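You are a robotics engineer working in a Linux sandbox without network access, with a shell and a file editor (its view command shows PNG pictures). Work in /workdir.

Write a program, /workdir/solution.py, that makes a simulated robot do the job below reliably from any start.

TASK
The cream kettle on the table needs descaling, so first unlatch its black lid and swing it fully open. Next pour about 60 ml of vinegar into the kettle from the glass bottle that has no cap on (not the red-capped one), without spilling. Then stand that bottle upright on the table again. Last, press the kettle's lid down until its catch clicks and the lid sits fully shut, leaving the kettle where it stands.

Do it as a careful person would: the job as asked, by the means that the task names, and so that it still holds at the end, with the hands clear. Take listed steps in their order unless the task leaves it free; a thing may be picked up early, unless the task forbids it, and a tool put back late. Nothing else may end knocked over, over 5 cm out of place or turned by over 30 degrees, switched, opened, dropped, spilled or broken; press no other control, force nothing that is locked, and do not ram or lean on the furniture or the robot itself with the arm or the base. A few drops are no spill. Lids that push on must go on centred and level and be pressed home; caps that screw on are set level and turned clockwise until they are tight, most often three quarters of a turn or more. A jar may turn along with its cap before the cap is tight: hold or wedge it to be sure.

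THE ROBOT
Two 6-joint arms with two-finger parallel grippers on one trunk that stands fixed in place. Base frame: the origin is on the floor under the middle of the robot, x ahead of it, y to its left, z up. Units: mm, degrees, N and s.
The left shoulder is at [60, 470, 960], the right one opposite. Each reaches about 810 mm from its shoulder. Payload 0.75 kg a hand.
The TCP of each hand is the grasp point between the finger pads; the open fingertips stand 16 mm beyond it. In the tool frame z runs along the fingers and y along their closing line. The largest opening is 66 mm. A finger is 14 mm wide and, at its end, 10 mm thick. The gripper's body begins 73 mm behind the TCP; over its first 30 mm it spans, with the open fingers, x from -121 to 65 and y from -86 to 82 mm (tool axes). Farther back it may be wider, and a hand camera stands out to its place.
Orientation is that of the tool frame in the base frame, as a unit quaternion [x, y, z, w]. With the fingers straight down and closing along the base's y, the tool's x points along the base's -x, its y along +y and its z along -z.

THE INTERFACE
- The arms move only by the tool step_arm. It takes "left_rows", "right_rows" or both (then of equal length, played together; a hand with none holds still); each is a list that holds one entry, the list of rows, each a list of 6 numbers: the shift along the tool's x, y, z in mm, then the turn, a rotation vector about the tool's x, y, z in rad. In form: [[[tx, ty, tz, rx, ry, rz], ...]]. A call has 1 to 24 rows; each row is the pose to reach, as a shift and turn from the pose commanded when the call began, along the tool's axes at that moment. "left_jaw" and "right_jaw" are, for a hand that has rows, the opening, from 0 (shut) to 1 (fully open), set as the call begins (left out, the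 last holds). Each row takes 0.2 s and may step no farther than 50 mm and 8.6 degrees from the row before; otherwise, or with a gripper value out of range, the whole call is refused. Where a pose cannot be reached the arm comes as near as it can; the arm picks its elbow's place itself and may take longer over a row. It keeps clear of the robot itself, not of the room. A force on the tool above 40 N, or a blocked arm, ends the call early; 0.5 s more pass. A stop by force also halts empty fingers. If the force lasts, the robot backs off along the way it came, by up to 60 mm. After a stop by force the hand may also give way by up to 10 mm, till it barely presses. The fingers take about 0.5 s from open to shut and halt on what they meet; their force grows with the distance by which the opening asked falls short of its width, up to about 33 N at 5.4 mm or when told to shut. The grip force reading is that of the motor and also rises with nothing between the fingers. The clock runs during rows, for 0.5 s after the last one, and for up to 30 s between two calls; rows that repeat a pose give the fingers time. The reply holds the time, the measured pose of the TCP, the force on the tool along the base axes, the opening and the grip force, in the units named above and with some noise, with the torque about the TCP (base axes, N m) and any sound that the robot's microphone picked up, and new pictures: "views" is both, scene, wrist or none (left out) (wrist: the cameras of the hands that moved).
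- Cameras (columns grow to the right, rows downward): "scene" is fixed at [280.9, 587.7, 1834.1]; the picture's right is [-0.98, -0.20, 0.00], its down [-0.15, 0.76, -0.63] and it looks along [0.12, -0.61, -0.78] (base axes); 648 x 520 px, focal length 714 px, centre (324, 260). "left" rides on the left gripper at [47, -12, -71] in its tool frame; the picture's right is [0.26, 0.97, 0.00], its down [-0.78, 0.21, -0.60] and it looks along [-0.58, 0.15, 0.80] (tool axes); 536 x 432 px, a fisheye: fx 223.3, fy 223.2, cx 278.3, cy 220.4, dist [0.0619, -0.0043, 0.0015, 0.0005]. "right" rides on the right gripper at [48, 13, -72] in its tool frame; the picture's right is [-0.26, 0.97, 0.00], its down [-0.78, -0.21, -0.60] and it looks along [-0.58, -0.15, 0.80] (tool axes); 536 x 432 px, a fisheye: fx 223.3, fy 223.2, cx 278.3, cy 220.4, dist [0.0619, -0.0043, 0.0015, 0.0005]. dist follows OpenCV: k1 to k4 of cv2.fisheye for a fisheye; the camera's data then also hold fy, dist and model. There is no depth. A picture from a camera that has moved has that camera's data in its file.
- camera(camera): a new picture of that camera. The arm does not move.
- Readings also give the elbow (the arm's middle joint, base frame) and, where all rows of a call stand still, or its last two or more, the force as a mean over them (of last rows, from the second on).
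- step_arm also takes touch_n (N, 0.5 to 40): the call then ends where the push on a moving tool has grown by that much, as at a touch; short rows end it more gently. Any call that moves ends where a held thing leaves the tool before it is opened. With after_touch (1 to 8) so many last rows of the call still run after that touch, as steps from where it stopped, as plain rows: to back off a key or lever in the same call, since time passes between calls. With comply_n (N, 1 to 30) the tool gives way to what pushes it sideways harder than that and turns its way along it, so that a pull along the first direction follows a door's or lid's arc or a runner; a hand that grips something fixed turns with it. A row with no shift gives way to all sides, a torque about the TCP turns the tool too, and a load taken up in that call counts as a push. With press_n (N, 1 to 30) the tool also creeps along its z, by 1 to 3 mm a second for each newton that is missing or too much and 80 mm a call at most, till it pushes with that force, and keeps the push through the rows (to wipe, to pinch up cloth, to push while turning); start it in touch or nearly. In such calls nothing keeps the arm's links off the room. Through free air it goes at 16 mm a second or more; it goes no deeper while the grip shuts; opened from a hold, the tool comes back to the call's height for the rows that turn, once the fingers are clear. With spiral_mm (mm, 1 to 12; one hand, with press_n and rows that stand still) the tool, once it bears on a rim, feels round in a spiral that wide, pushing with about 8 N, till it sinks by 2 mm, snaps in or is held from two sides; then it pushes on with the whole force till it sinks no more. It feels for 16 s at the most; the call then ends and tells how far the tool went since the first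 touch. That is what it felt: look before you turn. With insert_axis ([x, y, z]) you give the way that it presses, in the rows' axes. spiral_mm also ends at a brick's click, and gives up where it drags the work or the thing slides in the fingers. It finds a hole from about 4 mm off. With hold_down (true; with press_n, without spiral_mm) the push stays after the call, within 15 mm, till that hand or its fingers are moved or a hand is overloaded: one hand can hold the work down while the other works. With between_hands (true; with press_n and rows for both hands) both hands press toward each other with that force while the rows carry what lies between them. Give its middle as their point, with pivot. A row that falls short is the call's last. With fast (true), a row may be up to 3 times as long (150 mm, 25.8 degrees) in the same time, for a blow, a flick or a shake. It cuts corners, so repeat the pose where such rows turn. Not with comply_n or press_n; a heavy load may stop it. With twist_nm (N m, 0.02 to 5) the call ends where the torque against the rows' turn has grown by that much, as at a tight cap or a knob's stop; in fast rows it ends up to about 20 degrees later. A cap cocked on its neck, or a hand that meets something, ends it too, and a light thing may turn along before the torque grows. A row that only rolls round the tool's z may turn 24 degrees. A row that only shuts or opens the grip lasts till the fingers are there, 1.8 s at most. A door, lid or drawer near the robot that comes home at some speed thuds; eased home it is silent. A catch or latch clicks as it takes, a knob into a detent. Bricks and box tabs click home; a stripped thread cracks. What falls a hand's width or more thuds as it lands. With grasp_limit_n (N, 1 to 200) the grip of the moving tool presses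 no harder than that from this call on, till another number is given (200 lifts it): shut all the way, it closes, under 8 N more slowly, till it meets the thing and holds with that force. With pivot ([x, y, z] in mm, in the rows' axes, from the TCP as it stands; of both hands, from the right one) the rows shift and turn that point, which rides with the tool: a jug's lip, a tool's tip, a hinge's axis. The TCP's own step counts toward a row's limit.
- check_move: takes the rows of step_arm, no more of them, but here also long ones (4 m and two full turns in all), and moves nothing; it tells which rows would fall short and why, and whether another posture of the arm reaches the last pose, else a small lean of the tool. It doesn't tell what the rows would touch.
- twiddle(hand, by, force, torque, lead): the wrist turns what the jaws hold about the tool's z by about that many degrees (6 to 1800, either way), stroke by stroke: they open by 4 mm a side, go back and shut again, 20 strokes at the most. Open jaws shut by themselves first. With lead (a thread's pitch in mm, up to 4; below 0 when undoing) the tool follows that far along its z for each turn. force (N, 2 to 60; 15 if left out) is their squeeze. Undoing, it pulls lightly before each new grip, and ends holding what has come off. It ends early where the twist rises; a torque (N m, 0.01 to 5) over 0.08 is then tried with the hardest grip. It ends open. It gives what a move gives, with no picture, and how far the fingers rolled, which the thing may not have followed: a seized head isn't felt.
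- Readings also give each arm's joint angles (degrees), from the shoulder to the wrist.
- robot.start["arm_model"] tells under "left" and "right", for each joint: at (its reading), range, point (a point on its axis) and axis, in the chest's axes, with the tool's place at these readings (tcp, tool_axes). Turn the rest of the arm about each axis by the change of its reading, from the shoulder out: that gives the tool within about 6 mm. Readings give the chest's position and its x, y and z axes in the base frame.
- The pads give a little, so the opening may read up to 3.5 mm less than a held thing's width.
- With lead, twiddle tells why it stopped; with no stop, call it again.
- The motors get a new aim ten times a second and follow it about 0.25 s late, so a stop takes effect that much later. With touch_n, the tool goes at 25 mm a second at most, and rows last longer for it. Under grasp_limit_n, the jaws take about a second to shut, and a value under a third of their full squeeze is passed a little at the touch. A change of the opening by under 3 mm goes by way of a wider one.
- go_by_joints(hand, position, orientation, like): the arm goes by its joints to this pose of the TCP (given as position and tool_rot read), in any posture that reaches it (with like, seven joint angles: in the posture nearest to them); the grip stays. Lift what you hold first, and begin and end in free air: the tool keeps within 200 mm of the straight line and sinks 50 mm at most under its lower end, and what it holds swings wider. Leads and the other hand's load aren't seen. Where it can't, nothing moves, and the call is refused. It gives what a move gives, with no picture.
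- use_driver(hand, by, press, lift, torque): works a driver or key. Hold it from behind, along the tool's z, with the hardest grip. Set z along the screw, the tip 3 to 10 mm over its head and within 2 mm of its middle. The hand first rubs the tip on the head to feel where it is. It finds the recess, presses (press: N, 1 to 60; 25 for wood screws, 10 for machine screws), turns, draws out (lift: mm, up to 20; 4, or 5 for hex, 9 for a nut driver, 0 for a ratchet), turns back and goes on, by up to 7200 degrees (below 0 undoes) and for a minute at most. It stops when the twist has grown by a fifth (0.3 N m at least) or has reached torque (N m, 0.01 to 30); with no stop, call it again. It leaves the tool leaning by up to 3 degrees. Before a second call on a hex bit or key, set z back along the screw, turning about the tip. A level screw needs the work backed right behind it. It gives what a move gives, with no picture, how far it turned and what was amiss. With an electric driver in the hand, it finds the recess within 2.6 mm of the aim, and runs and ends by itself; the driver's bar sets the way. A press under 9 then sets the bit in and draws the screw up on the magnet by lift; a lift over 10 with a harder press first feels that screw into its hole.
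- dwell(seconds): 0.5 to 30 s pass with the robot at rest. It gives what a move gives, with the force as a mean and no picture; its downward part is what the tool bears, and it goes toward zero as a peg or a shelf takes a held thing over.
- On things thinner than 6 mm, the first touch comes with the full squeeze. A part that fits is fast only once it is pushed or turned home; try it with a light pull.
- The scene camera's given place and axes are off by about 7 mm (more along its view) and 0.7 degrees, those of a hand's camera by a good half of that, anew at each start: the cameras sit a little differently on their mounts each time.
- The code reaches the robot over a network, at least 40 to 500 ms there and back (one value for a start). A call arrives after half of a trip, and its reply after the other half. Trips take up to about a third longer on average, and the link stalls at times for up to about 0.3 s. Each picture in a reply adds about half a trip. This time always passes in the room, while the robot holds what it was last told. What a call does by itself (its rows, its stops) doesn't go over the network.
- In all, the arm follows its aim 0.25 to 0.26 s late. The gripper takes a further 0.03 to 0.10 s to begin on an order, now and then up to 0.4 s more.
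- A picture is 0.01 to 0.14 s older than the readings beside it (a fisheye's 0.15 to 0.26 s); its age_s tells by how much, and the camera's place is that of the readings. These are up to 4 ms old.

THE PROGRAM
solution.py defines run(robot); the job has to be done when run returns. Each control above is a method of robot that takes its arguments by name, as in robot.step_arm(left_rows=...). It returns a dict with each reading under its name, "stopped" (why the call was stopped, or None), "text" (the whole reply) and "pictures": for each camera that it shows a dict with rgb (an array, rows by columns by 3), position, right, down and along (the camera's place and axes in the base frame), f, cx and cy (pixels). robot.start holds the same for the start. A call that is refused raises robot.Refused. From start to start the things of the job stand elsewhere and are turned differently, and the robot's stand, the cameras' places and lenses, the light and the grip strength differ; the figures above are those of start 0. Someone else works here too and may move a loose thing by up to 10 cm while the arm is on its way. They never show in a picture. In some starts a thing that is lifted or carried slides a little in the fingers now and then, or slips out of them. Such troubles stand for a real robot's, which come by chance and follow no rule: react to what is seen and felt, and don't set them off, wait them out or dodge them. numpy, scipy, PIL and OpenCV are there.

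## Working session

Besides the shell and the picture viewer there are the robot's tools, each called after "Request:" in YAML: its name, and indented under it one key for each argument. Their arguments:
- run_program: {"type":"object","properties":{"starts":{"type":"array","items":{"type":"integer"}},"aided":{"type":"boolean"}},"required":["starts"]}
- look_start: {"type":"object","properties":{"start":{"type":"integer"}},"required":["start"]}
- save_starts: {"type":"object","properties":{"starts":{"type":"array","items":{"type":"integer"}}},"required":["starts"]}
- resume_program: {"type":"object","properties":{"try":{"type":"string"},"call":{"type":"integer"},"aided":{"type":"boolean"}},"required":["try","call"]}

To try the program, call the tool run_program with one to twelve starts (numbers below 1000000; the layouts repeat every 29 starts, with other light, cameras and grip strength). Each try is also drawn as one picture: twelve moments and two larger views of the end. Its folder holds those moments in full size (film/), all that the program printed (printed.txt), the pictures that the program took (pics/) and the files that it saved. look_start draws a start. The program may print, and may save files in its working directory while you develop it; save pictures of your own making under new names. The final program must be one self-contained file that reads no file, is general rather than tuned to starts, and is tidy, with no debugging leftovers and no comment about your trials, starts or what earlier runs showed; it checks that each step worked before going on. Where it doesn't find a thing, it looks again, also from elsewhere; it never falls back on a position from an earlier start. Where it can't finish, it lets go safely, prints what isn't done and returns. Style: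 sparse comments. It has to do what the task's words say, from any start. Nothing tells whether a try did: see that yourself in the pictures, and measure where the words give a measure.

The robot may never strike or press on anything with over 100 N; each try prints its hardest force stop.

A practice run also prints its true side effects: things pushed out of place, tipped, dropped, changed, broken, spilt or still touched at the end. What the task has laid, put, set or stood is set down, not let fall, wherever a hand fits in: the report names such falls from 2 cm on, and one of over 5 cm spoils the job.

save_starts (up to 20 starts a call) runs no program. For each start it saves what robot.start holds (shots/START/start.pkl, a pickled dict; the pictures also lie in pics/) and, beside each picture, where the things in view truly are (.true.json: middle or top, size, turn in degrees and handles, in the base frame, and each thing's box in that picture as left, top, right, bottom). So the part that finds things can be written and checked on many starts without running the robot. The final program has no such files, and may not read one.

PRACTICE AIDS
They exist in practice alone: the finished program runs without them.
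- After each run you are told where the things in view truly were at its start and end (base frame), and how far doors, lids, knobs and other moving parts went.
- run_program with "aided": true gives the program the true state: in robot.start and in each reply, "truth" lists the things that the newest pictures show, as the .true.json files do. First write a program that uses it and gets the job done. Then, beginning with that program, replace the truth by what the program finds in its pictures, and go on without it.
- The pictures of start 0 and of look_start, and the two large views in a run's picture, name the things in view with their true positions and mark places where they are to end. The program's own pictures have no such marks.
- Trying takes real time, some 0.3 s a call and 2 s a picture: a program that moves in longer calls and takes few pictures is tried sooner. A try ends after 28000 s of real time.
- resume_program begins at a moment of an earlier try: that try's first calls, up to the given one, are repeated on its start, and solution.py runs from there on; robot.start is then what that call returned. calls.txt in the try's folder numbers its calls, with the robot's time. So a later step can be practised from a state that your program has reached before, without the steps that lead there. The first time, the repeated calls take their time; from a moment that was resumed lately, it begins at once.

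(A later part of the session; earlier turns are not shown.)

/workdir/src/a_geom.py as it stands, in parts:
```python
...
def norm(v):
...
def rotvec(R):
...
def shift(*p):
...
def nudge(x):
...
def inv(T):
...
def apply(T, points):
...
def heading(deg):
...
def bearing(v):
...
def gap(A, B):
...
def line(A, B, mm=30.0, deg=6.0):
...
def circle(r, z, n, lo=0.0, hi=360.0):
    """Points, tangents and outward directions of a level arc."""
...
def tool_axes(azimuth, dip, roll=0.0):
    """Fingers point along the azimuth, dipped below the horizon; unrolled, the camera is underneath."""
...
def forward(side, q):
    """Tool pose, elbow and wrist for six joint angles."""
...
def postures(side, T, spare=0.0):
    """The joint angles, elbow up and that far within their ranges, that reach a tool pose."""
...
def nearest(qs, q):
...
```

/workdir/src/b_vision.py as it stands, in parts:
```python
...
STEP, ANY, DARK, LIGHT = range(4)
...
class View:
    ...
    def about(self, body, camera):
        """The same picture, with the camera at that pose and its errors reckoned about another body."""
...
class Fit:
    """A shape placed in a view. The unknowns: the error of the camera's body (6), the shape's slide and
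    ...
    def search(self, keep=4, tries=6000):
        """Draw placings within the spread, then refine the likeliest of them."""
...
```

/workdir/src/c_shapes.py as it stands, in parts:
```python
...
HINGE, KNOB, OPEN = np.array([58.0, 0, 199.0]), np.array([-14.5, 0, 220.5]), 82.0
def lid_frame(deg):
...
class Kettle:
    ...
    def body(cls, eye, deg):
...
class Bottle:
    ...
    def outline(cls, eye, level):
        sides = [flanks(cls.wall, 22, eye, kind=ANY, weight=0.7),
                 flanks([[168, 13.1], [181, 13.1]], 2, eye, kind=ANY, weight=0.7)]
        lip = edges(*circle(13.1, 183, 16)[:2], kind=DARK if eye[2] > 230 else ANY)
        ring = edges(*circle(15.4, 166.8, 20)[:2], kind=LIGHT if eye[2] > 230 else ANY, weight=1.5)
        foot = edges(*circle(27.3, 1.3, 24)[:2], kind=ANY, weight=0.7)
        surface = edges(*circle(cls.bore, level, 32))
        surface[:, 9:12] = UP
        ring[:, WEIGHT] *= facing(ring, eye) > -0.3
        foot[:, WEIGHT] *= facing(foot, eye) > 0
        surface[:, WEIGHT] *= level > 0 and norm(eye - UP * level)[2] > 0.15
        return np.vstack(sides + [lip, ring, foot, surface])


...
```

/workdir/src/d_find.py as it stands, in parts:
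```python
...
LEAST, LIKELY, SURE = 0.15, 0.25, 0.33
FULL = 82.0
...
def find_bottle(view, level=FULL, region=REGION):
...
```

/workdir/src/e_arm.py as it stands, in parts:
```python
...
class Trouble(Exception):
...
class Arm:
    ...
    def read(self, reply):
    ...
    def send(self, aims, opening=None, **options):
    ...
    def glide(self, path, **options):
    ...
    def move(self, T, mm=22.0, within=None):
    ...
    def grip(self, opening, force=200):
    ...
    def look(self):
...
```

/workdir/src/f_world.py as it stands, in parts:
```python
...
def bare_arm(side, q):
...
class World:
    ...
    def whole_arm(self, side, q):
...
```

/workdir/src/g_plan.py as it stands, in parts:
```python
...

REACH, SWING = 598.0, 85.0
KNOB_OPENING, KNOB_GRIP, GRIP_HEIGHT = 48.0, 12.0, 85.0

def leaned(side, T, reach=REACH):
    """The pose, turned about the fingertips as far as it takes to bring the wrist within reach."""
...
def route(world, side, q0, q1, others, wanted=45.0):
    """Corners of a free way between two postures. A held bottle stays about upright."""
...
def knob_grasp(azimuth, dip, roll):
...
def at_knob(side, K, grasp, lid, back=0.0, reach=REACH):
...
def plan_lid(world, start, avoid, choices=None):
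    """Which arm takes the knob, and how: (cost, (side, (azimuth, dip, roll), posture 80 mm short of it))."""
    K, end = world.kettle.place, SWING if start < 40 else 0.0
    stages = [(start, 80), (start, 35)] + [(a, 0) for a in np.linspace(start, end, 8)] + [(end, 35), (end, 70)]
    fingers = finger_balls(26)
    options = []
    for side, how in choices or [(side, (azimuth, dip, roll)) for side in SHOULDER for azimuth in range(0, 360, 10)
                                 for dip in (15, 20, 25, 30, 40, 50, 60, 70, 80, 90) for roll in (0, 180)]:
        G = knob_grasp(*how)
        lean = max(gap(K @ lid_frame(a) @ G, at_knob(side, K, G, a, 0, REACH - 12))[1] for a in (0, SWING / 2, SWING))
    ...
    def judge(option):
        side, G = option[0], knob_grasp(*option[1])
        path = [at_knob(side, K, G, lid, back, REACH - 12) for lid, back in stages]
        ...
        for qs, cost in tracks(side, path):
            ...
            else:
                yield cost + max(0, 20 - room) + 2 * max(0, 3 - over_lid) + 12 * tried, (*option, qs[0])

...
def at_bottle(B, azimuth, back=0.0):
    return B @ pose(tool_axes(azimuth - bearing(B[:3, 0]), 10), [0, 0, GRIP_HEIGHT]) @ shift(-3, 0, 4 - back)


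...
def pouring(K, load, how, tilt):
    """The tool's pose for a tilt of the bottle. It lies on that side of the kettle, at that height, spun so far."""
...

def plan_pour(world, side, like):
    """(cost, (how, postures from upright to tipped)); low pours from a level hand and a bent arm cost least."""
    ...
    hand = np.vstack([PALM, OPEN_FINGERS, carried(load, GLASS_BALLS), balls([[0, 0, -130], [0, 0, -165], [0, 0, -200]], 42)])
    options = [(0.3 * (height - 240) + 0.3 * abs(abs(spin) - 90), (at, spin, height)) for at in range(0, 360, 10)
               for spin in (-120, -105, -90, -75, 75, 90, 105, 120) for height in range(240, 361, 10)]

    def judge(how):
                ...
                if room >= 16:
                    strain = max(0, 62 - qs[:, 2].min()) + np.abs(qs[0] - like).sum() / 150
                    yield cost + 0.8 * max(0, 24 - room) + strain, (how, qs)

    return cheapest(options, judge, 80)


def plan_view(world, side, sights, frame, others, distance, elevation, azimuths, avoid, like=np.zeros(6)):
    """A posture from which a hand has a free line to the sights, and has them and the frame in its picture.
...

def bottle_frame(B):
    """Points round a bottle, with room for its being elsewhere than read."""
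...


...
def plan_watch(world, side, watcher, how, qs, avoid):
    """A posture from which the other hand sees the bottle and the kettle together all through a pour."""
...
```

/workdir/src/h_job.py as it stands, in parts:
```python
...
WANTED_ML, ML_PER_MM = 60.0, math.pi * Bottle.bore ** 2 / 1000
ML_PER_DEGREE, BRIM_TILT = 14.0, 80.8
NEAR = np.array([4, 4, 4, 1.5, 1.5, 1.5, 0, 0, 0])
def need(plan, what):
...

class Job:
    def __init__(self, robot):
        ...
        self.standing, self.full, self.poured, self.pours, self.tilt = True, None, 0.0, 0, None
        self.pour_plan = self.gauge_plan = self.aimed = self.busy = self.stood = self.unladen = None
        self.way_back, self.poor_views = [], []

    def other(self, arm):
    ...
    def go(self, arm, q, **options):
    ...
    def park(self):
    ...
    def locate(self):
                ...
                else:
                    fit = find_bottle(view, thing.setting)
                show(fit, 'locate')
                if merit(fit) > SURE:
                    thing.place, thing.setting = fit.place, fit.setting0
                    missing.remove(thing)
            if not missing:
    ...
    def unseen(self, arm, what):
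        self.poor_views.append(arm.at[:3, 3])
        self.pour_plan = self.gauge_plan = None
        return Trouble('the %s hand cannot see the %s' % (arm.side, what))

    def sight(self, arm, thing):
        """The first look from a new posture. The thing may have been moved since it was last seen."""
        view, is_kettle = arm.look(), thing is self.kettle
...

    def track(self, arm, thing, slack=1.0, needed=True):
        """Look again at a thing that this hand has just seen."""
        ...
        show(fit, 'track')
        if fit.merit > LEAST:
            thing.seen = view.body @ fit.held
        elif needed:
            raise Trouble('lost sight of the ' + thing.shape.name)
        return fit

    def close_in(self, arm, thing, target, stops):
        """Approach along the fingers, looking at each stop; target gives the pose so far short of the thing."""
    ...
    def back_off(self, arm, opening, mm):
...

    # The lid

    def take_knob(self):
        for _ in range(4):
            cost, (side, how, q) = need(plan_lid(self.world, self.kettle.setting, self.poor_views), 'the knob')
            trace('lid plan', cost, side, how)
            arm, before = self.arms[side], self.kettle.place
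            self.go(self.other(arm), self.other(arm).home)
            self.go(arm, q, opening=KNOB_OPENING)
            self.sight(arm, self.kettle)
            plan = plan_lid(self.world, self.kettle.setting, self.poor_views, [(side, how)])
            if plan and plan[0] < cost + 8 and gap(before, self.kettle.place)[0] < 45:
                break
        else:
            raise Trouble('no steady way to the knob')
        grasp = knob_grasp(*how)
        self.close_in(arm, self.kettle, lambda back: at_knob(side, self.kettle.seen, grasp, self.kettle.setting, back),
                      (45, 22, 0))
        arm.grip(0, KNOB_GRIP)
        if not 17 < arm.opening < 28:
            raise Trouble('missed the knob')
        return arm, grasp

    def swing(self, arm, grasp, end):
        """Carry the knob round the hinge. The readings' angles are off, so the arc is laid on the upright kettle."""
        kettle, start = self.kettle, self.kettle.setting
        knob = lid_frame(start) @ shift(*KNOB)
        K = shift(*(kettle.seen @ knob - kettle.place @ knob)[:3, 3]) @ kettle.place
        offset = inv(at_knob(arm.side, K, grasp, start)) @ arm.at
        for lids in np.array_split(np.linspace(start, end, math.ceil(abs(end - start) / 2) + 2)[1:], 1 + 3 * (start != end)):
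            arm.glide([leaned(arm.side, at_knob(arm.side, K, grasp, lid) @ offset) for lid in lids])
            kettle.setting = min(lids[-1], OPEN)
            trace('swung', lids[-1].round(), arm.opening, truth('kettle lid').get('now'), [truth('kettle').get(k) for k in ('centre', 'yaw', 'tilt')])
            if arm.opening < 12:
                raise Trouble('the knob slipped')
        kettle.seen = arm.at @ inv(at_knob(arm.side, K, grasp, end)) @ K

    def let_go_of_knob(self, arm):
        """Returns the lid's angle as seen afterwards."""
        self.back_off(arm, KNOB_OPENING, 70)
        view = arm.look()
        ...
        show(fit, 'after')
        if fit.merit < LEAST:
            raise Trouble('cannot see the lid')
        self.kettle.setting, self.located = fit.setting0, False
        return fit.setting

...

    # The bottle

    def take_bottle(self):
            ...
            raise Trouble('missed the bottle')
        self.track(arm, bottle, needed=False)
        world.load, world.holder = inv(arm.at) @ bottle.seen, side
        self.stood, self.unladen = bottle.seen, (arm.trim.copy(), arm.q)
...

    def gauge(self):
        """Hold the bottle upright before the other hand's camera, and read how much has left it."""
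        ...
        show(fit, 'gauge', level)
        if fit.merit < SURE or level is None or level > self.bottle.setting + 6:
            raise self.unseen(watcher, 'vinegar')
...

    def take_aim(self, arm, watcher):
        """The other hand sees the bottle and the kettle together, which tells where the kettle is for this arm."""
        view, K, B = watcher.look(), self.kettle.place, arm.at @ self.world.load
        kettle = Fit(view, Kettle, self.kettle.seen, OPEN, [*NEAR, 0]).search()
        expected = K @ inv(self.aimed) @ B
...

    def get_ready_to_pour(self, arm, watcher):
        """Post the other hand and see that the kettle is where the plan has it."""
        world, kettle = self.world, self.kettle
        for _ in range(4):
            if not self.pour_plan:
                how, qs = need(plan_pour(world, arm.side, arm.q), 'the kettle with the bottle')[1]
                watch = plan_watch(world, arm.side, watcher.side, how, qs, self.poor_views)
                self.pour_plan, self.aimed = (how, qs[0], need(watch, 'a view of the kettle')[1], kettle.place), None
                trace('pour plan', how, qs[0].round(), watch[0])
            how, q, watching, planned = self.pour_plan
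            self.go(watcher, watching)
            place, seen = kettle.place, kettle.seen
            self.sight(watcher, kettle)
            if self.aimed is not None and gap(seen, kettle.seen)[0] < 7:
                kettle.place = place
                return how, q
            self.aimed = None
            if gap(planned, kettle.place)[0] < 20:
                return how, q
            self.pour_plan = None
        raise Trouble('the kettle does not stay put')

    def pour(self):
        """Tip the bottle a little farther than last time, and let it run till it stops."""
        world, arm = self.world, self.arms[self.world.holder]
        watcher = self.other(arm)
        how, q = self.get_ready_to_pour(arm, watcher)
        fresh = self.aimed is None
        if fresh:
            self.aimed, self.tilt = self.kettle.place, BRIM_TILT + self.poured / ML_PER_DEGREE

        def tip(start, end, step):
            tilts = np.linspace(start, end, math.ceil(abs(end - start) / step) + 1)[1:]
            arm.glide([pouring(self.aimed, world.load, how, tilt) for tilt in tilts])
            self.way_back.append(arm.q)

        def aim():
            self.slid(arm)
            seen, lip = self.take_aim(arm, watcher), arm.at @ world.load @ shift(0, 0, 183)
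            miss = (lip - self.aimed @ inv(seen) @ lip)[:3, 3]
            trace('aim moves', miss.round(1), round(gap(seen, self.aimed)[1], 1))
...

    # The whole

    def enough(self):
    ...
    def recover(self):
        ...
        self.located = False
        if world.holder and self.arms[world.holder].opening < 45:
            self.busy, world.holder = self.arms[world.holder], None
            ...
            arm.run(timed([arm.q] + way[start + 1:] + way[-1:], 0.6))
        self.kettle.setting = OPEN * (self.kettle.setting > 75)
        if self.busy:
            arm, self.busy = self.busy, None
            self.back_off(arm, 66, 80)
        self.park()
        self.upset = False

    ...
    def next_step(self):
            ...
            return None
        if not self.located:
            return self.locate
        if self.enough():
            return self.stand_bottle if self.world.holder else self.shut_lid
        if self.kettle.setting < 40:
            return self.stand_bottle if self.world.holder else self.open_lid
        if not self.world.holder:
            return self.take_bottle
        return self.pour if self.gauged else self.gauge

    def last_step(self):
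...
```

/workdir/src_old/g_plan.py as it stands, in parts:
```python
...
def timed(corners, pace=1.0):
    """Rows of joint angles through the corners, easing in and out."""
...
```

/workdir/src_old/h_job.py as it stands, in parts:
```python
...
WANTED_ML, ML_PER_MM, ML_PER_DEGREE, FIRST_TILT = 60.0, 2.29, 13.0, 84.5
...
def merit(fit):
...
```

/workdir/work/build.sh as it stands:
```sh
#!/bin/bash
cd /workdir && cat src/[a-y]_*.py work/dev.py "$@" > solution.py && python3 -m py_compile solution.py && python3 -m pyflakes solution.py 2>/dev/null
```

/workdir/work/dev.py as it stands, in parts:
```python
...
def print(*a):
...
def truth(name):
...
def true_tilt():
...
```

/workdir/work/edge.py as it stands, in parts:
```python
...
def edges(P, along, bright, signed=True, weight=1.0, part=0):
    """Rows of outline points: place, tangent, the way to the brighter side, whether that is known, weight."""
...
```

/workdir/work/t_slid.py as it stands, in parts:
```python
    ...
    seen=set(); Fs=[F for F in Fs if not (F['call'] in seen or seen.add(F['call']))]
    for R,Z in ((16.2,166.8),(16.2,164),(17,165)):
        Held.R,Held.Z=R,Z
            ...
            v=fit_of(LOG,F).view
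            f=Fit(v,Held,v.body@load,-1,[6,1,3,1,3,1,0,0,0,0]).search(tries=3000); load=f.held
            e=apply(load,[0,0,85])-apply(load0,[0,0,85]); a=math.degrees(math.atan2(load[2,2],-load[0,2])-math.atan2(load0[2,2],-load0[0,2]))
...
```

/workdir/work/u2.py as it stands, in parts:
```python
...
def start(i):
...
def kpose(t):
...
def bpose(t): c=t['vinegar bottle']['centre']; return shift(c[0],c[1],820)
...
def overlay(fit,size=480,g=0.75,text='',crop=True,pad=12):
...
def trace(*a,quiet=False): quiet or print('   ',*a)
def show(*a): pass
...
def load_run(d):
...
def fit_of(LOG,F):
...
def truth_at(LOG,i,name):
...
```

View /workdir/work/v4.jpg

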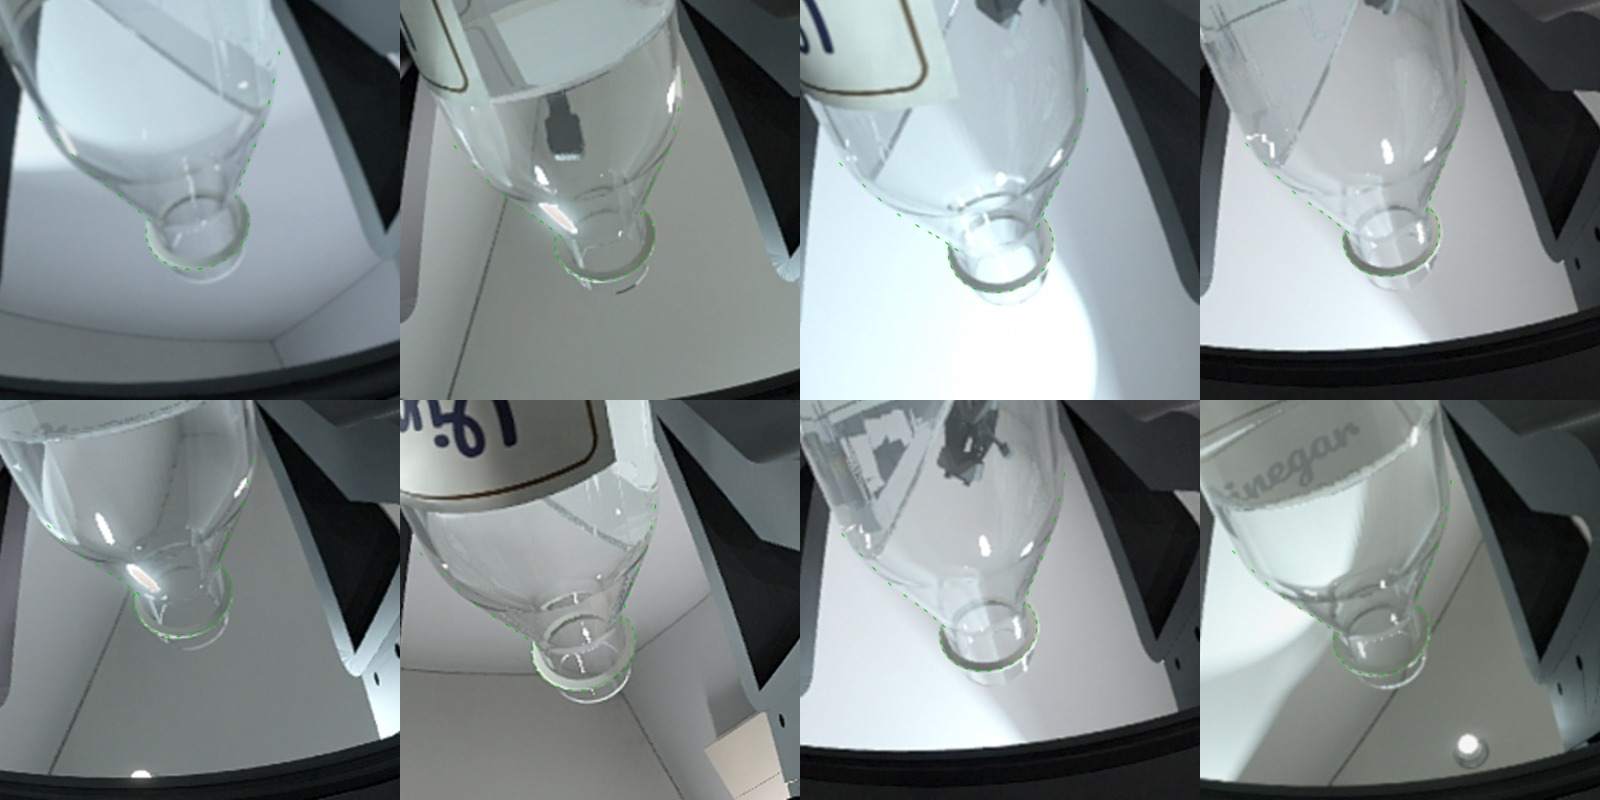

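```bash
cd /workdir; python3 - <<'E'
import re
p='src/c_shapes.py'; s=open(p).read()
old=s[s.index("        lip = edges(*circle(13.1, 183, 16)"):s.index("        foot = edges(*circle(27.3")]
new='''        if eye[2] > 230:
            lip = edges(*circle(13.1, 183, 16)[:2], kind=DARK)
            ring = edges(*circle(15.4, 166.8, 20)[:2], kind=LIGHT, weight=1.5)
        else:
            lip = edges(*circle(13.1, 183, 16)[:2], kind=ANY, weight=0.4 if eye[2] < 90 else 1)
            ring = edges(*circle(17, 165, 28)[:2], kind=ANY, weight=2 if eye[2] < 90 else 1)
'''
open(p,'w').write(s.replace(old,new))
E
cd work; sed -i 's/for R,Z in ((16.2,166.8),(16.2,164),(17,165)):/for R,Z in ((17,165),):/; s/f=Fit(v,Held,/f=Fit(v,Bottle,/; s/^cv2.imwrite.*//' t_slid.py; python3 t_slid.py 017_start7 017_start6 017_start11 017_start1 017_start8 017_start5 015_start1 015_start4 015_start5 015_start10
cat > t_aim.py <<'E'
# refit the watcher's views of the tipped bottle; compare the tilt with the truth
from u2 import *
for run in sys.argv[1:]:
    LOG,FITS=load_run(run); out=[]
    for k,F in enumerate(FITS):
        if F['tag']=='aim' and F['shape']=='Bottle':
            t=truth_at(LOG,F['call'],'vinegar bottle'); old=fit_of(LOG,F); v=old.view
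            if t['tilt']<65: continue
            h=t['foot_top_z'][1]-t['foot_top_z'][0]; a=np.arange(t['tilt']-.5,t['tilt']+.51,.05); r=np.radians(a); true=a[np.abs(183*np.abs(np.cos(r))+82*np.sin(r)-h).argmin()]
            f=Fit(v,Bottle,F['start'],-1,F['spread']).search()
            tl=lambda f: math.degrees(math.acos((v.body@f.held)[2,2]))-true
            out.append('%.1f/%.1f (%.2f/%.2f)'%(tl(old),tl(f),old.merit,f.merit))
    print(run,' '.join(out))
E
python3 t_aim.py 017_start7 017_start6 017_start11 017_start1 017_start8 017_start5 015_start1 015_start4 015_start5 015_start10
```

```text
017_start7
   17 165 -0,-2,0 -2,-1,1 -1,-2,0 -0,0,-0 -0,1,-0 -0,1,2 -2,1,2 4,3,1 4,4,1 3,2,3 3,2,3 6,5,1 7,5,1 7,3,2 8,4,1 7,5,1 7,4,2 8,3,3 8,3,3 8,3,2 13,5,2 10,8,0 m 0.47
017_start6
   17 165 -2,-0,1 -1,-0,1 -1,-0,1 -2,-0,1 -3,-0,1 -3,-0,1 -2,-0,1 -3,-0,1 -3,0,1 -2,-0,1 -2,-0,1 -2,-0,1 m 0.57
017_start11
   17 165 2,0,0 3,-0,1 3,-1,1 1,-1,2 2,-1,2 3,-1,1 1,-1,2 1,-1,2 3,-1,1 2,-1,2 3,-1,2 4,-0,1 4,-1,2 4,-0,1 m 0.52
017_start1
   17 165 0,-1,-0 1,-2,-0 -0,-1,0 -1,-1,1 -0,-1,0 1,-2,0 -0,-1,0 -0,-1,-0 0,-2,0 -1,-1,0 -0,-1,-0 1,-2,0 1,-2,-0 0,-1,-1 m 0.50
017_start8
   17 165 2,1,0 2,1,1 8,2,7 8,1,7 10,2,7 8,2,7 8,3,7 8,2,7 9,2,9 8,2,9 8,1,10 21,4,8 21,4,8 m 0.60
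017_start5
   17 165 2,1,-1 4,-0,-0 4,0,-0 4,-0,-0 3,1,-1 3,-0,0 4,0,-1 3,2,-1 3,-0,0 4,2,-5 4,3,-6 6,2,-6 6,4,-6 6,5,-6 9,9,-4 9,9,-4 9,10,-5 9,14,-8 11,15,-9 14,17,-9 14,17,-9 14,17,-9 14,18,-9 m 0.59
015_start1
   17 165 1,-1,-0 2,-2,-0 1,-2,0 -1,-2,1 0,-1,0 1,-2,0 1,-2,0 0,-1,0 1,-2,0 1,-1,0 0,-1,0 2,-2,-0 2,-2,-0 2,-2,-0 1,-1,-0 m 0.47
015_start4
   17 165 1,-0,0 1,-1,0 1,-0,0 1,0,1 2,1,0 3,0,0 1,0,1 0,0,1 4,3,1 2,1,3 3,2,4 5,3,2 4,5,1 2,5,1 4,2,3 m 0.45
015_start5
   17 165 5,0,-1 5,-0,-0 5,-1,2 5,-0,2 5,1,1 6,-1,2 7,-1,1 6,-1,2 7,1,3 7,1,3 7,1,3 8,2,2 m 0.49
015_start10
   17 165 -3,-3,-3 -2,-3,-3 -3,-4,-3 -3,0,-5 -4,-2,-3 -3,-3,-3 -3,-3,-3 -5,-0,-5 -3,-3,-3 -3,-3,-3 -5,1,-5 -4,-3,-3 -3,-3,-3 -6,-1,-4 -4,-3,-3 -3,-3,-3 -3,-3,-3 -3,-3,-3 m 0.59
017_start7 1.9/1.9 (0.61/0.61) 0.9/0.9 (0.62/0.62) 1.3/1.3 (0.64/0.64) 1.7/1.7 (0.61/0.61)
017_start6 -1.4/-1.3 (0.61/0.58) -1.8/-1.8 (0.63/0.61)
017_start11 0.3/0.7 (0.68/0.64) 0.7/0.6 (0.64/0.62) 0.7/1.2 (0.63/0.60)
017_start1 -1.4/-1.0 (0.61/0.63) -1.7/-1.4 (0.59/0.63) -1.9/-1.5 (0.61/0.63)
017_start8 -2.0/-1.9 (0.57/0.57) -1.5/-2.5 (0.59/0.60) -3.0/-3.0 (0.58/0.63)
017_start5 1.6/1.6 (0.53/0.53) 1.9/1.9 (0.55/0.55) 2.4/2.4 (0.49/0.49) 1.8/1.8 (0.54/0.54) 1.3/1.3 (0.53/0.53)
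015_start1 -0.3/-0.7 (0.67/0.66) -0.3/-0.4 (0.70/0.67) 0.4/0.1 (0.66/0.67)
015_start4 0.3/0.3 (0.56/0.56) -0.5/-0.5 (0.53/0.53) -1.2/-1.2 (0.56/0.56)
015_start5 -0.3/0.4 (0.66/0.64) -4.7/-2.9 (0.47/0.48)
015_start10 -1.3/-1.5 (0.56/0.57) -3.0/-2.9 (0.52/0.54) -3.4/-2.6 (0.50/0.52) -4.2/-2.8 (0.53/0.54)
```

```bash
cd /workdir; cp -r src work/src_017; python3 - <<'E'
p='src/g_plan.py'; s=open(p).read()
s=s.replace("KNOB_OPENING, KNOB_GRIP, GRIP_HEIGHT = 48.0, 12.0, 85.0","KNOB_OPENING, KNOB_GRIP, GRIP_HEIGHT = 48.0, 12.0, 75.0")
s=s.replace("REACH, SWING = 598.0, 85.0","REACH, SWING = 598.0, 84.0")
s=s.replace('''"""Which arm takes the knob, and how: (cost, (side, (azimuth, dip, roll), posture 80 mm short of it))."""''','''"""Which arm takes the knob, and how: (cost, (side, (azimuth, dip, roll), postures from 80 mm short of it on))."""''')
s=s.replace('''                yield cost + max(0, 20 - room) + 2 * max(0, 3 - over_lid) + 12 * tried, (*option, qs[0])''','''                cost += max(0, 20 - room) + 2 * max(0, 3 - over_lid) + np.ptp(qs[:, 3]) / 8
                yield cost + 12 * tried, (*option, qs)''')
s=s.replace("tool_axes(azimuth - bearing(B[:3, 0]), 10), [0, 0, GRIP_HEIGHT]) @ shift(-3, 0, 4 - back)","tool_axes(azimuth - bearing(B[:3, 0]), 12), [0, 0, GRIP_HEIGHT]) @ shift(-3, 0, 6 - back)")
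s=s.replace("def plan_pour(world, side, like):","def plan_pour(world, side, like, avoid):")
s=s.replace("0.3 * abs(abs(spin) - 90), (at, spin, height))","0.5 * abs(abs(spin) - 90), (at, spin, height))")
s=s.replace('''                    strain = max(0, 62 - qs[:, 2].min()) + np.abs(qs[0] - like).sum() / 150
                    yield cost + 0.8 * max(0, 24 - room) + strain, (how, qs)''','''                    strain = max(0, 62 - qs[:, 2].min()) + np.abs(qs[0] - like).sum() / 150
                    tried = sum(np.abs(qs[0] - q).max() < 25 for q in avoid)
                    yield cost + 0.8 * max(0, 24 - room) + strain + 20 * tried, (how, qs)''')
s=s.replace('''def bottle_frame(B):''','''def plan_lid_watch(world, side, watcher, qs, avoid):
    """A posture from which the other hand sees the kettle from the side while its lid swings."""
    K = world.kettle.place
    lids = np.vstack([apply(K @ lid_frame(lid), [[-35, 0, 199], [10, 0, 209]]) for lid in (0, 40, OPEN)])
    frame = apply(K, np.vstack([circle(100, -10, 8)[0], circle(80, 190, 6)[0], [[140, 0, 170], [50, 0, 320]]]))
    return plan_view(world, watcher, np.vstack([lids, apply(K, [[0, 0, 60]])]), frame,
                     np.vstack([bare_arm(side, q) for q in qs[::2]]), 340, 24,
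                     [(14 * (heading(azimuth) @ K[:3, 0]) ** 2, azimuth) for azimuth in range(0, 360, 15)], avoid)


def bottle_frame(B):''')
open(p,'w').write(s)
E
cd work; cat > t_lidw.py <<'E'
from u2 import *
home=np.array([0,-19.2,90.9,0,108.9,0.])
class R:
    def __init__(s,st): s.start=st
s,t=start(0); J=Job(R(s)); W=J.world
for i in (range(29) if len(sys.argv)<2 else map(int,sys.argv[1:])):
    s,t=start(i); W.kettle.place=kpose(t); W.bottle.place=bpose(t); t0=time.time(); line_=[]
    for lid in (0,82):
        W.kettle.setting=lid; c,(side,how,qs)=plan_lid(W,lid,[]); o='left' if side=='right' else 'right'
        w=plan_lid_watch(W,side,o,qs,[]); out=[]
        if w:
            eye=apply(inv(W.kettle.place)@forward(o,w[1])[0],W.lenses[o].mount[:3,3])
            for sd,a,b,oq in ((o,home,w[1],home),(side,home,qs[0],w[1]),(side,qs[-1],home,w[1]),(o,w[1],home,qs[-1])):
                try: out.append(len(timed(route(W,sd,a,b,W.whole_arm('left' if sd=='right' else 'right',oq)))))
                except Trouble: out.append(None)
        line_.append('%s %s c%.0f dq4 %.0f | w %s %s'%(side[0],how,c,np.ptp(qs[:,3]),w and (round(w[0]),round(bearing(eye)),round(eye[2])),out))
    print(i,'yaw',round(t['kettle']['yaw']),' || '.join(line_),'t%.0f'%(time.time()-t0),flush=True)
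E
(python3 t_lidw.py $(seq 0 14) > o1.txt & python3 t_lidw.py $(seq 15 28) > o2.txt; wait); cat o1.txt o2.txt
```

```text
0 yaw -82 l (90, 15, 180) c16 dq4 9 | w (27, -8, 293) [28, 30, 33, 28] || l (90, 15, 180) c16 dq4 9 | w (42, -22, 293) [14, 34, 35, 14] t26
1 yaw -103 l (90, 30, 180) c9 dq4 22 | w (15, 41, 293) [32, 23, 27, 32] || l (80, 30, 180) c9 dq4 16 | w (21, 41, 293) [32, 31, 21, 32] t30
2 yaw 55 l (0, 80, 0) c16 dq4 81 | w (16, -114, 364) [19, 19, 16, 19] || l (0, 80, 0) c17 dq4 79 | w (21, -130, 254) [29, 16, 21, 29] t25
3 yaw 120 l (110, 40, 180) c11 dq4 46 | w (7, 88, 293) [30, 18, 15, 30] || l (110, 40, 180) c11 dq4 45 | w (8, 104, 293) [28, 15, 18, 28] t23
4 yaw 72 l (310, 25, 180) c16 dq4 63 | w (20, -130, 293) [34, 26, 16, 34] || l (300, 25, 180) c13 dq4 48 | w (16, -130, 254) [34, 30, 35, 34] t34
5 yaw -123 l (110, 40, 180) c12 dq4 52 | w (11, 62, 293) [33, 22, 28, 33] || l (110, 40, 180) c11 dq4 51 | w (11, 62, 293) [33, 35, 22, 33] t30
6 yaw -102 l (90, 30, 180) c10 dq4 22 | w (16, 40, 293) [33, 23, 27, 33] || l (90, 30, 180) c9 dq4 20 | w (21, 40, 293) [33, 31, 23, 33] t25
7 yaw -119 l (90, 25, 180) c10 dq4 20 | w (15, 43, 293) [22, 25, 31, 22] || l (90, 25, 180) c10 dq4 18 | w (20, 58, 330) [33, 28, 19, 33] t22
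8 yaw -82 r (90, 20, 180) c15 dq4 49 | w (18, 140, 293) [26, 25, 22, 26] || r (90, 20, 180) c15 dq4 47 | w (18, 140, 293) [26, 23, 29, 26] t24
9 yaw 81 l (120, 70, 180) c14 dq4 69 | w (11, 110, 293) [30, 16, 15, 30] || l (120, 70, 180) c13 dq4 67 | w (11, 110, 293) [30, 15, 16, 30] t17
10 yaw -58 r (60, 15, 180) c17 dq4 56 | w (11, 117, 293) [23, 28, 19, 23] || r (60, 15, 180) c17 dq4 53 | w (11, 117, 293) [23, 29, 34, 23] t24
11 yaw 137 r (250, 20, 180) c16 dq4 64 | w (11, -61, 293) [33, 19, 23, 33] || r (250, 20, 180) c16 dq4 63 | w (13, -61, 254) [33, 24, 18, 33] t27
12 yaw -96 l (90, 25, 180) c10 dq4 15 | w (17, 34, 293) [33, 24, 26, 33] || l (90, 25, 180) c9 dq4 14 | w (25, 34, 330) [34, 30, 23, 34] t30
13 yaw -94 l (90, 20, 180) c10 dq4 10 | w (17, 32, 293) [34, 24, 27, 34] || l (90, 20, 180) c10 dq4 9 | w (23, 32, 293) [34, 30, 24, 34] t30
14 yaw 84 l (150, 70, 0) c15 dq4 77 | w (15, 92, 293) [34, 16, 24, 34] || l (150, 70, 0) c14 dq4 75 | w (15, 92, 293) [34, 24, 16, 36] t20
15 yaw -71 r (90, 15, 180) c19 dq4 57 | w (18, 145, 293) [33, 24, 21, 33] || r (90, 15, 180) c18 dq4 55 | w (18, 145, 293) [33, 21, 28, 33] t29
16 yaw -87 l (90, 15, 180) c12 dq4 12 | w (18, 39, 293) [33, 29, 28, 33] || l (90, 15, 180) c12 dq4 10 | w (24, 39, 293) [33, 37, 29, 33] t40
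17 yaw 58 l (210, 70, 180) c15 dq4 82 | w (17, -132, 330) [31, 21, 22, 31] || l (210, 70, 180) c15 dq4 80 | w (22, -132, 330) [31, 22, 21, 31] t26
18 yaw -13 r (90, 25, 180) c10 dq4 17 | w (7, 85, 293) [21, 15, 25, 21] || r (90, 25, 180) c10 dq4 16 | w (10, 115, 293) [14, 25, 15, 14] t23
19 yaw 77 l (300, 20, 180) c16 dq4 55 | w (28, -167, 330) [17, 23, 15, 17] || l (310, 25, 180) c16 dq4 69 | w (23, -167, 293) [15, 14, 25, 15] t27
20 yaw 139 l (80, 40, 180) c11 dq4 38 | w (7, 85, 293) [28, 19, 14, 28] || l (80, 40, 180) c10 dq4 36 | w (8, 71, 293) [30, 14, 19, 30] t20
21 yaw 77 l (110, 70, 180) c14 dq4 68 | w (16, 114, 364) [30, 17, 14, 30] || l (110, 70, 180) c13 dq4 67 | w (16, 114, 364) [30, 14, 19, 30] t17
22 yaw -79 r (70, 20, 180) c14 dq4 14 | w (20, 137, 293) [33, 25, 20, 33] || r (70, 20, 180) c13 dq4 12 | w (18, 153, 293) [21, 21, 30, 21] t29
23 yaw -132 l (110, 40, 180) c14 dq4 71 | w (11, 72, 254) [33, 21, 26, 33] || l (110, 40, 180) c14 dq4 70 | w (11, 72, 254) [33, 31, 21, 33] t23
24 yaw -23 r (100, 25, 180) c16 dq4 71 | w (7, 95, 293) [18, 20, 23, 18] || r (100, 25, 180) c16 dq4 70 | w (9, 110, 293) [13, 23, 24, 13] t21
25 yaw 15 l (270, 25, 180) c10 dq4 17 | w (7, -87, 293) [18, 15, 24, 18] || l (270, 25, 180) c10 dq4 15 | w (8, -102, 293) [13, 24, 15, 13] t18
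26 yaw -39 r (110, 40, 180) c17 dq4 87 | w (10, 113, 293) [33, 29, 30, 33] || r (110, 40, 180) c17 dq4 85 | w (10, 113, 293) [33, 31, 29, 33] t26
27 yaw -13 r (90, 15, 180) c20 dq4 20 | w (8, 100, 293) [17, 25, 28, 17] || r (90, 15, 180) c20 dq4 20 | w (10, 100, 254) [18, 28, 34, 18] t20
28 yaw 79 l (200, 80, 180) c17 dq4 95 | w (12, 112, 330) [30, 24, 16, 30] || l (310, 40, 180) c16 dq4 77 | w (22, -137, 293) [33, 16, 27, 33] t27
```

```bash
cd /workdir; python3 - <<'E'
p='src/h_job.py'; s=open(p).read()
a=s.index("    # The lid\n"); b=s.index("    # The bottle\n")
s=s[:a]+'''    # The lid

    def take_knob(self):
        """One hand takes the knob while the other watches the kettle."""
        world, kettle = self.world, self.kettle
        for _ in range(4):
            cost, (side, how, qs) = need(plan_lid(world, kettle.setting, self.poor_grasps), 'the knob')
            trace('lid plan', cost, side, how)
            arm, before = self.arms[side], kettle.place
            watcher = self.other(arm)
            self.park()
            watch = plan_lid_watch(world, side, watcher.side, qs, self.poor_views)
            self.poor_grasps.append(forward(side, qs[0])[0][:3, 3])
            self.go(watcher, need(watch, 'a view of the lid')[1])
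            self.go(arm, qs[0], opening=KNOB_OPENING)
            self.sight(watcher, kettle)
            self.watched = kettle.seen
            self.sight(arm, kettle)
            plan = plan_lid(world, kettle.setting, [], [(side, how)])
            if plan and plan[0] < cost + 8 and gap(before, kettle.place)[0] < 45:
                break
        else:
            raise Trouble('no steady way to the knob')
        grasp = knob_grasp(*how)
        self.close_in(arm, kettle, lambda back: at_knob(side, kettle.seen, grasp, kettle.setting, back), (45, 22, 0))
        arm.grip(0, KNOB_GRIP)
        if not 17 < arm.opening < 28:
            raise Trouble('missed the knob')
        return arm, grasp

    def watch_lid(self, watcher, *lids):
        """The kettle and the angle of its lid, as the watching hand sees them now."""
        view = watcher.look()
        view = view.about(self.watched @ shift(0, 0, 80), view.body @ view.mount)
        fit = max((Fit(view, Kettle, self.watched, lid, [3, 3, 2, 1, 1, 2.5, 0, 0, 0, 4]).search() for lid in lids), key=merit)
        show(fit, 'watch')
        if fit.merit < LIKELY:
            raise self.unseen(watcher, 'lid')
        self.watched = view.body @ fit.held
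        return fit.setting

    def swing(self, arm, grasp, end):
        """Carry the knob round the hinge. The arm's readings drift on the way; the watching hand sets them right."""
        kettle, start, stood = self.kettle, self.kettle.setting, self.watched
        knob = lid_frame(start) @ shift(*KNOB)
        K = shift(*(kettle.seen @ knob - kettle.place @ knob)[:3, 3]) @ kettle.place
        offset = inv(at_knob(arm.side, K, grasp, start)) @ arm.at
        asked = start
        for stop in [*np.linspace(start, end, math.ceil(abs(end - start) / 12) + 1)[1:], end, end, end]:
            lids = np.linspace(asked, stop, math.ceil(abs(stop - asked) / 2) + 2)[1:]
            arm.glide([leaned(arm.side, at_knob(arm.side, K, grasp, lid) @ offset) for lid in lids])
            asked, meant = stop, min(stop, OPEN)
            kettle.setting = self.watch_lid(self.other(arm), meant)
            miss = apply(inv(stood) @ self.watched @ lid_frame(kettle.setting), KNOB) - apply(lid_frame(meant), KNOB)
            trace('swung', round(stop), 'seen', round(kettle.setting, 1), 'miss', miss.round(1), arm.opening, truth('kettle lid').get('now'), [truth('kettle').get(k) for k in ('centre', 'yaw', 'tilt')])
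            if arm.opening < 12 or abs(kettle.setting - meant) > 20:
                raise Trouble('the lid does not follow the hand')
            if stop == end and abs(kettle.setting - meant) < 3:
                break
            K = shift(*K[:3, :3] @ miss * -0.8) @ K

    def let_go_of_knob(self, arm):
        """Returns the lid's angle as seen afterwards."""
        self.back_off(arm, KNOB_OPENING, 70)
        lid = self.watch_lid(self.other(arm), 0.0, OPEN)
        self.kettle.setting, self.located = OPEN * (lid > 40), False
        return lid

    def open_lid(self):
        arm, grasp = self.take_knob()
        self.swing(arm, grasp, SWING)
        arm.heard = ''
        if self.let_go_of_knob(arm) < OPEN - 8 or 'click' in arm.heard:
            raise Trouble('the lid did not stay open')
        self.opened, self.poor_grasps = True, []
        self.park()

    def shut_lid(self):
        arm, grasp = self.take_knob()
        arm.heard, was_open = '', self.kettle.setting > 40
        self.swing(arm, grasp, 0.0)
        rest = arm.aim
        with contextlib.suppress(Overload):
            for depth in range(1, 13 if was_open else 7):
                clicked = 'click' in arm.heard
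                arm.send([shift(0, 0, -3 * depth) @ rest] * 2)
                trace('press', depth, arm.at[:3, 3].round(1), arm.force, truth('kettle lid').get('now'))
                if clicked and depth >= 3:
                    break
        arm.send([arm.aim] * 2 + line(arm.aim, rest, 8), KNOB_OPENING)
        if self.let_go_of_knob(arm) > 3 or was_open and 'click' not in arm.heard:
            raise Trouble('the catch did not take')
        self.shut = True

'''+s[b:]

a=s.index("        self.track(arm, bottle, needed=False)\n"); b=s.index("    def gauge(self):")
s=s[:a]+'''        world.load, world.holder = self.load_seen(arm, inv(arm.at) @ bottle.seen), side
        self.stood, self.unladen, self.gripped = arm.at @ world.load, (arm.trim.copy(), arm.q), (world.load, arm.opening)
        self.gauge_plan = self.aimed = self.busy = None
        self.standing = False
        arm.trim += [0, -0.6, 0, 0, -0.3, 0]
        arm.move(shift(0, 0, 70) @ arm.at, 8)
        self.slid(arm)

    def load_seen(self, arm, load):
        view = arm.look()
        for _ in range(2):
            fit = Fit(view, Bottle, view.body @ load, -1, [6, 1, 3, 1, 3, 1, 0, 0, 0, 0]).search(tries=3000)
            load = fit.held if fit.merit > LIKELY else load
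        show(fit, 'load')
        return load

    def slid(self, arm):
        """See whether the bottle has slid in the fingers, and allow for it."""
        if arm.opening < 20:
            raise Trouble('the bottle has left the fingers')
        change = slide(self.world.load, self.load_seen(arm, self.world.load))
        trace('slid', change.round(1), 'in all', slide(self.gripped[0], self.world.load).round(1), arm.opening)
        if np.linalg.norm(change / [5, 1, 3, 1, 2.5, 1]) > 1:
            self.world.load, self.gauge_plan = nudge(change) @ self.world.load, None
            return True

    def barely_held(self):
        return self.arms[self.world.holder].opening < self.gripped[1] - 3

    def needs_new_grip(self):
        return self.barely_held() or self.gauged and np.any(np.abs(slide(self.gripped[0], self.world.load))[::2] > [15, 10, 10])

'''+s[b:]

a=s.index("        if fit.merit < SURE or level is None or level > self.bottle.setting + 6:"); b=s.index("    def take_aim(")
s=s[:a]+'''        if fit.merit < SURE or level is None:
            raise self.unseen(watcher, 'vinegar')
        last = self.full - self.poured / ML_PER_MM if self.full else FULL
        if not -3 < last - level < (32 if self.full else 3) and not any(abs(level - other) < 2.5 for other in self.doubted):
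            self.doubted.append(level)
            raise self.unseen(watcher, 'vinegar for sure')
        self.full, self.bottle.setting, self.gauged, self.doubted = self.full or level, level, True, []
        self.poured = (self.full - level) * ML_PER_MM
        trace('GAUGED %.1f mm, %.1f ml after tilt' % (level, self.poured), self.tilt)

'''+s[b:]

a=s.index("    def get_ready_to_pour("); b=s.index("    # The whole")
s=s[:a]+'''    def get_ready_to_pour(self, arm, watcher):
        """Post the other hand, see that the kettle is where the plan has it, and bring the bottle beside it."""
        world, kettle = self.world, self.kettle
        for _ in range(4):
            if not self.pour_plan or self.pour_plan[0] is not arm:
                how, qs = need(plan_pour(world, arm.side, arm.q, self.poor_pours), 'the kettle with the bottle')[1]
                watch = plan_watch(world, arm.side, watcher.side, how, qs, self.poor_views)
                self.pour_plan = arm, how, qs[0], need(watch, 'a view of the kettle')[1], kettle.place
                self.aimed = self.tilt = None
                trace('pour plan', how, qs[0].round(), watch[0])
            _, how, q, watching, planned = self.pour_plan
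            self.go(watcher, watching)
            place, seen = kettle.place, self.watched
            self.sight(watcher, kettle)
            self.watched = kettle.seen
            if self.aimed is not None and gap(seen, kettle.seen)[0] < 7:
                kettle.place = place
                break
            self.aimed = None
            if gap(planned, kettle.place)[0] < 20:
                break
            self.pour_plan = None
        else:
            raise Trouble('the kettle does not stay put')
        try:
            self.go(arm, q)
        except Trouble:
            self.poor_pours.append(q)
            self.pour_plan = None
            raise
        return how

    def next_tilt(self, fresh):
        """A fresh aim may be some degrees off, so its first tilt errs on the dry side."""
        if self.tilt is None:
            return FIRST_TILT
        tilt = self.tilt + 0.87 * (WANTED_ML + 1 - self.poured) / ML_PER_DEGREE
        return max(FIRST_TILT, tilt - 1.3) if fresh else tilt

    def pour(self):
        """Tip the bottle a little farther than last time, and let it run till it stops."""
        world, arm = self.world, self.arms[self.world.holder]
        watcher = self.other(arm)
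        how, fresh = self.get_ready_to_pour(arm, watcher), self.aimed is None
        if fresh:
            self.aimed = self.kettle.place

        def tip(start, end, step):
            tilts = np.linspace(start, end, math.ceil(abs(end - start) / step) + 1)[1:]
            arm.glide([pouring(self.aimed, world.load, how, tilt) for tilt in tilts])
            self.way_back.append(arm.q)
            return math.degrees(math.acos(min(1, (inv(self.aimed) @ arm.at @ world.load)[2, 2])))

        def aim():
            self.slid(arm)
            seen, lip = self.take_aim(arm, watcher), arm.at @ world.load @ shift(0, 0, 183)
            miss = (lip - self.aimed @ inv(seen) @ lip)[:3, 3]
            trace('aim moves', miss.round(1), round(gap(seen, self.aimed)[1], 1))
            # Once pouring has begun the angles stay as they are, for each dose builds on the last one's tilt.
            self.aimed = seen if fresh else shift(*miss * np.clip(np.linalg.norm(miss) / 6 - 1, 0, 1)) @ self.aimed

        if fresh:
            aim()
        arm.move(pouring(self.aimed, world.load, how, 0), 10)
        self.way_back = [arm.q]
        tip(0, 30, 5)
        tip(30, 55, 5)
        aim()
        tip(55, 72, 3)
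        tip(72, 77, 2)
        aim()
        tip(76, 77, 1)
        goal, asked = self.next_tilt(fresh), 77
        self.gauged, self.pours = False, self.pours + 1
        for more in (-2, -1, -0.6, -0.3, 0, 0.2, 0.4):
            self.tilt, asked = tip(asked, goal + more, 0.5), goal + more
            trace('tilting', round(asked, 2), round(self.tilt, 2), quiet=False)
            if self.tilt > goal - 0.2:
                break
        trace('POURING', round(goal, 2), 'read', round(self.tilt, 2), 'true', true_tilt())
        self.robot.dwell(seconds=5)
        tip(asked, 74, 2)
        tip(74, 0, 5)
        self.way_back = []

    def stand_bottle(self):
        """Bring the bottle back to where it stood, and lower it till the hand no longer follows."""
        world, arm = self.world, self.arms[self.world.holder]
        trim, q = self.unladen
        self.park()
        self.slid(arm)
        height = 65 if self.barely_held() else 20
        above = postures(arm.side, shift(0, 0, height + 40) @ self.stood @ inv(world.load))
        self.go(arm, nearest(need(above, 'the place of the bottle'), q))
        self.slid(arm)
        down = self.stood @ inv(world.load)
        arm.move(shift(0, 0, height + 12) @ down, 10, within=3)
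        arm.move(shift(0, 0, height) @ down, 4)
        for asked in range(height - 3, -36, -3):
            arm.glide([shift(0, 0, asked) @ down], learn=0)
            reached = arm.at[2, 3] - down[2, 3]
            if reached - asked > 6 + min(max(0, reached - 4) / 2, 7):
                break
        else:
            raise Trouble('the bottle does not come to stand')
        trace('set down', asked, (arm.at - down)[:3, 3].round(1), arm.force, truth('vinegar bottle'))
        self.bottle.seen, self.busy, world.holder, arm.trim = arm.at @ world.load, arm, None, trim
        self.back_off(arm, 66, 90)
        self.track(arm, self.bottle, slack=1.5)
        self.standing, self.located = True, False
        self.park()

'''+s[b:]
s=s.replace("ML_PER_DEGREE, BRIM_TILT = 14.0, 80.8","ML_PER_DEGREE, FIRST_TILT = 15.0, 84.3")
s=s.replace('''class Job:''','''def slide(before, after):
    """The slide and turn between the flat pads that lead from one pose in the hand to another."""
    D = after @ inv(before)
    return np.r_[D[:3, 3], np.degrees(rotvec(D[:3, :3]))] * [1, 0, 1, 0, 1, 0]


class Job:''')
s=s.replace('''        self.pour_plan = self.gauge_plan = self.aimed = self.busy = self.stood = self.unladen = None
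        self.way_back, self.poor_views = [], []''','''        self.pour_plan = self.gauge_plan = self.aimed = self.watched = self.busy = None
        self.stood = self.unladen = self.gripped = None
        self.way_back, self.doubted, self.poor_views, self.poor_grasps, self.poor_pours = [], [], [], [], []''')
s=s.replace('''    def track(self, arm, thing, slack=1.0, needed=True):''','''    def track(self, arm, thing, slack=1.0):''')
s=s.replace('''        if fit.merit > LEAST:
            thing.seen = view.body @ fit.held
        elif needed:
            raise Trouble('lost sight of the ' + thing.shape.name)
        return fit
''','''        if fit.merit < LEAST:
            raise Trouble('lost sight of the ' + thing.shape.name)
        thing.seen = view.body @ fit.held
''')
s=s.replace('''        self.poor_views.append(arm.at[:3, 3])
        self.pour_plan = self.gauge_plan = None
''','''        self.poor_views.append(arm.at[:3, 3])
        if what.startswith('vinegar'):
            self.gauge_plan = None
        else:
            self.pour_plan = None
''')
s=s.replace("kettle = Fit(view, Kettle, self.kettle.seen, OPEN, [*NEAR, 0]).search()","kettle = Fit(view, Kettle, self.watched, OPEN, [*NEAR, 0]).search()")
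s=s.replace('''                else:
                    fit = find_bottle(view, thing.setting)
''','''                else:
                    fit = find_bottle(view, thing.setting)
                    if merit(fit) < SURE:
                        fit = max(fit, *(find_bottle(view, thing.setting - less) for less in (9, 18, 27)), key=merit)
''')
s=s.replace('''        if world.holder and self.arms[world.holder].opening < 45:''','''        if world.holder:
            self.arms[world.holder].read(self.robot.dwell(seconds=1))
        if world.holder and self.arms[world.holder].opening < 20:''')
s=s.replace('''        self.kettle.setting = OPEN * (self.kettle.setting > 75)
        if self.busy:
            arm, self.busy = self.busy, None
            self.back_off(arm, 66, 80)
''','''        if self.busy:
            arm, self.busy = self.busy, None
            self.back_off(arm, 66, 80)
        self.kettle.setting = OPEN * (self.kettle.setting > 75)
''')
s=s.replace('''        if not self.located:
            return self.locate
        if self.enough():
            return self.stand_bottle if self.world.holder else self.shut_lid
        if self.kettle.setting < 40:
            return self.stand_bottle if self.world.holder else self.open_lid
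        if not self.world.holder:
            return self.take_bottle
        return self.pour if self.gauged else self.gauge
''','''        if not self.located:
            return self.locate
        if not self.world.holder:
            return self.shut_lid if self.enough() else self.open_lid if self.kettle.setting < 40 else self.take_bottle
        if self.enough() or self.kettle.setting < 40 or self.needs_new_grip():
            return self.stand_bottle
        return self.pour if self.gauged else self.gauge
''')
open(p,'w').write(s)
E
sed -i "s/POURING \\\\(\[0-9.\]\*\\\\) read \[0-9.\]\* true/POURING [0-9.]* read \\\\([0-9.]*\\\\) true/" work/s.sh; cat work/s.sh | tail -3; work/build.sh; cd work; cat > v5.py <<'E'
from u2 import *
ims=[]
for run in ('017_start10','017_start1','017_start5','017_start6','017_start7','017_start8','017_start11','015_start10'):
    LOG,FITS=load_run(run); F=[F for F in FITS if F['tag']=='gauge'][0]; ims.append(overlay(fit_of(LOG,F),400,crop=False,text=run+str(F['x'][:5].round())))
cv2.imwrite('v4.jpg',np.vstack([np.hstack(ims[i:i+4]) for i in range(0,len(ims),4)]),[1,92])
E
python3 v5.py
```

```text
grep -E "lid plan|pour plan" $(ls $d/trace.txt 2>/dev/null || ls $d/printed.txt) | sed -e 's/^#[0-9]* [0-9]*s //; s/\([0-9]\.[0-9]\)[0-9]*/\1/g; s/  */ /g' | tr '\n' ';'; echo
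grep -E "GAUGED|POURING" $(ls $d/trace.txt 2>/dev/null || ls $d/printed.txt) | sed -e 's/.*GAUGED \([0-9.]*\) mm, \([-0-9.]*\) ml.*/[\1mm \2ml]/; s/.*POURING [0-9.]* read \([0-9.]*\) true ([0-9]*, [0-9.]*, \([0-9.]*\),.*/\1(\2)/; s/.*POURING \([0-9.]*\) .*/\1/' | tr '\n' ' '; echo
done
```

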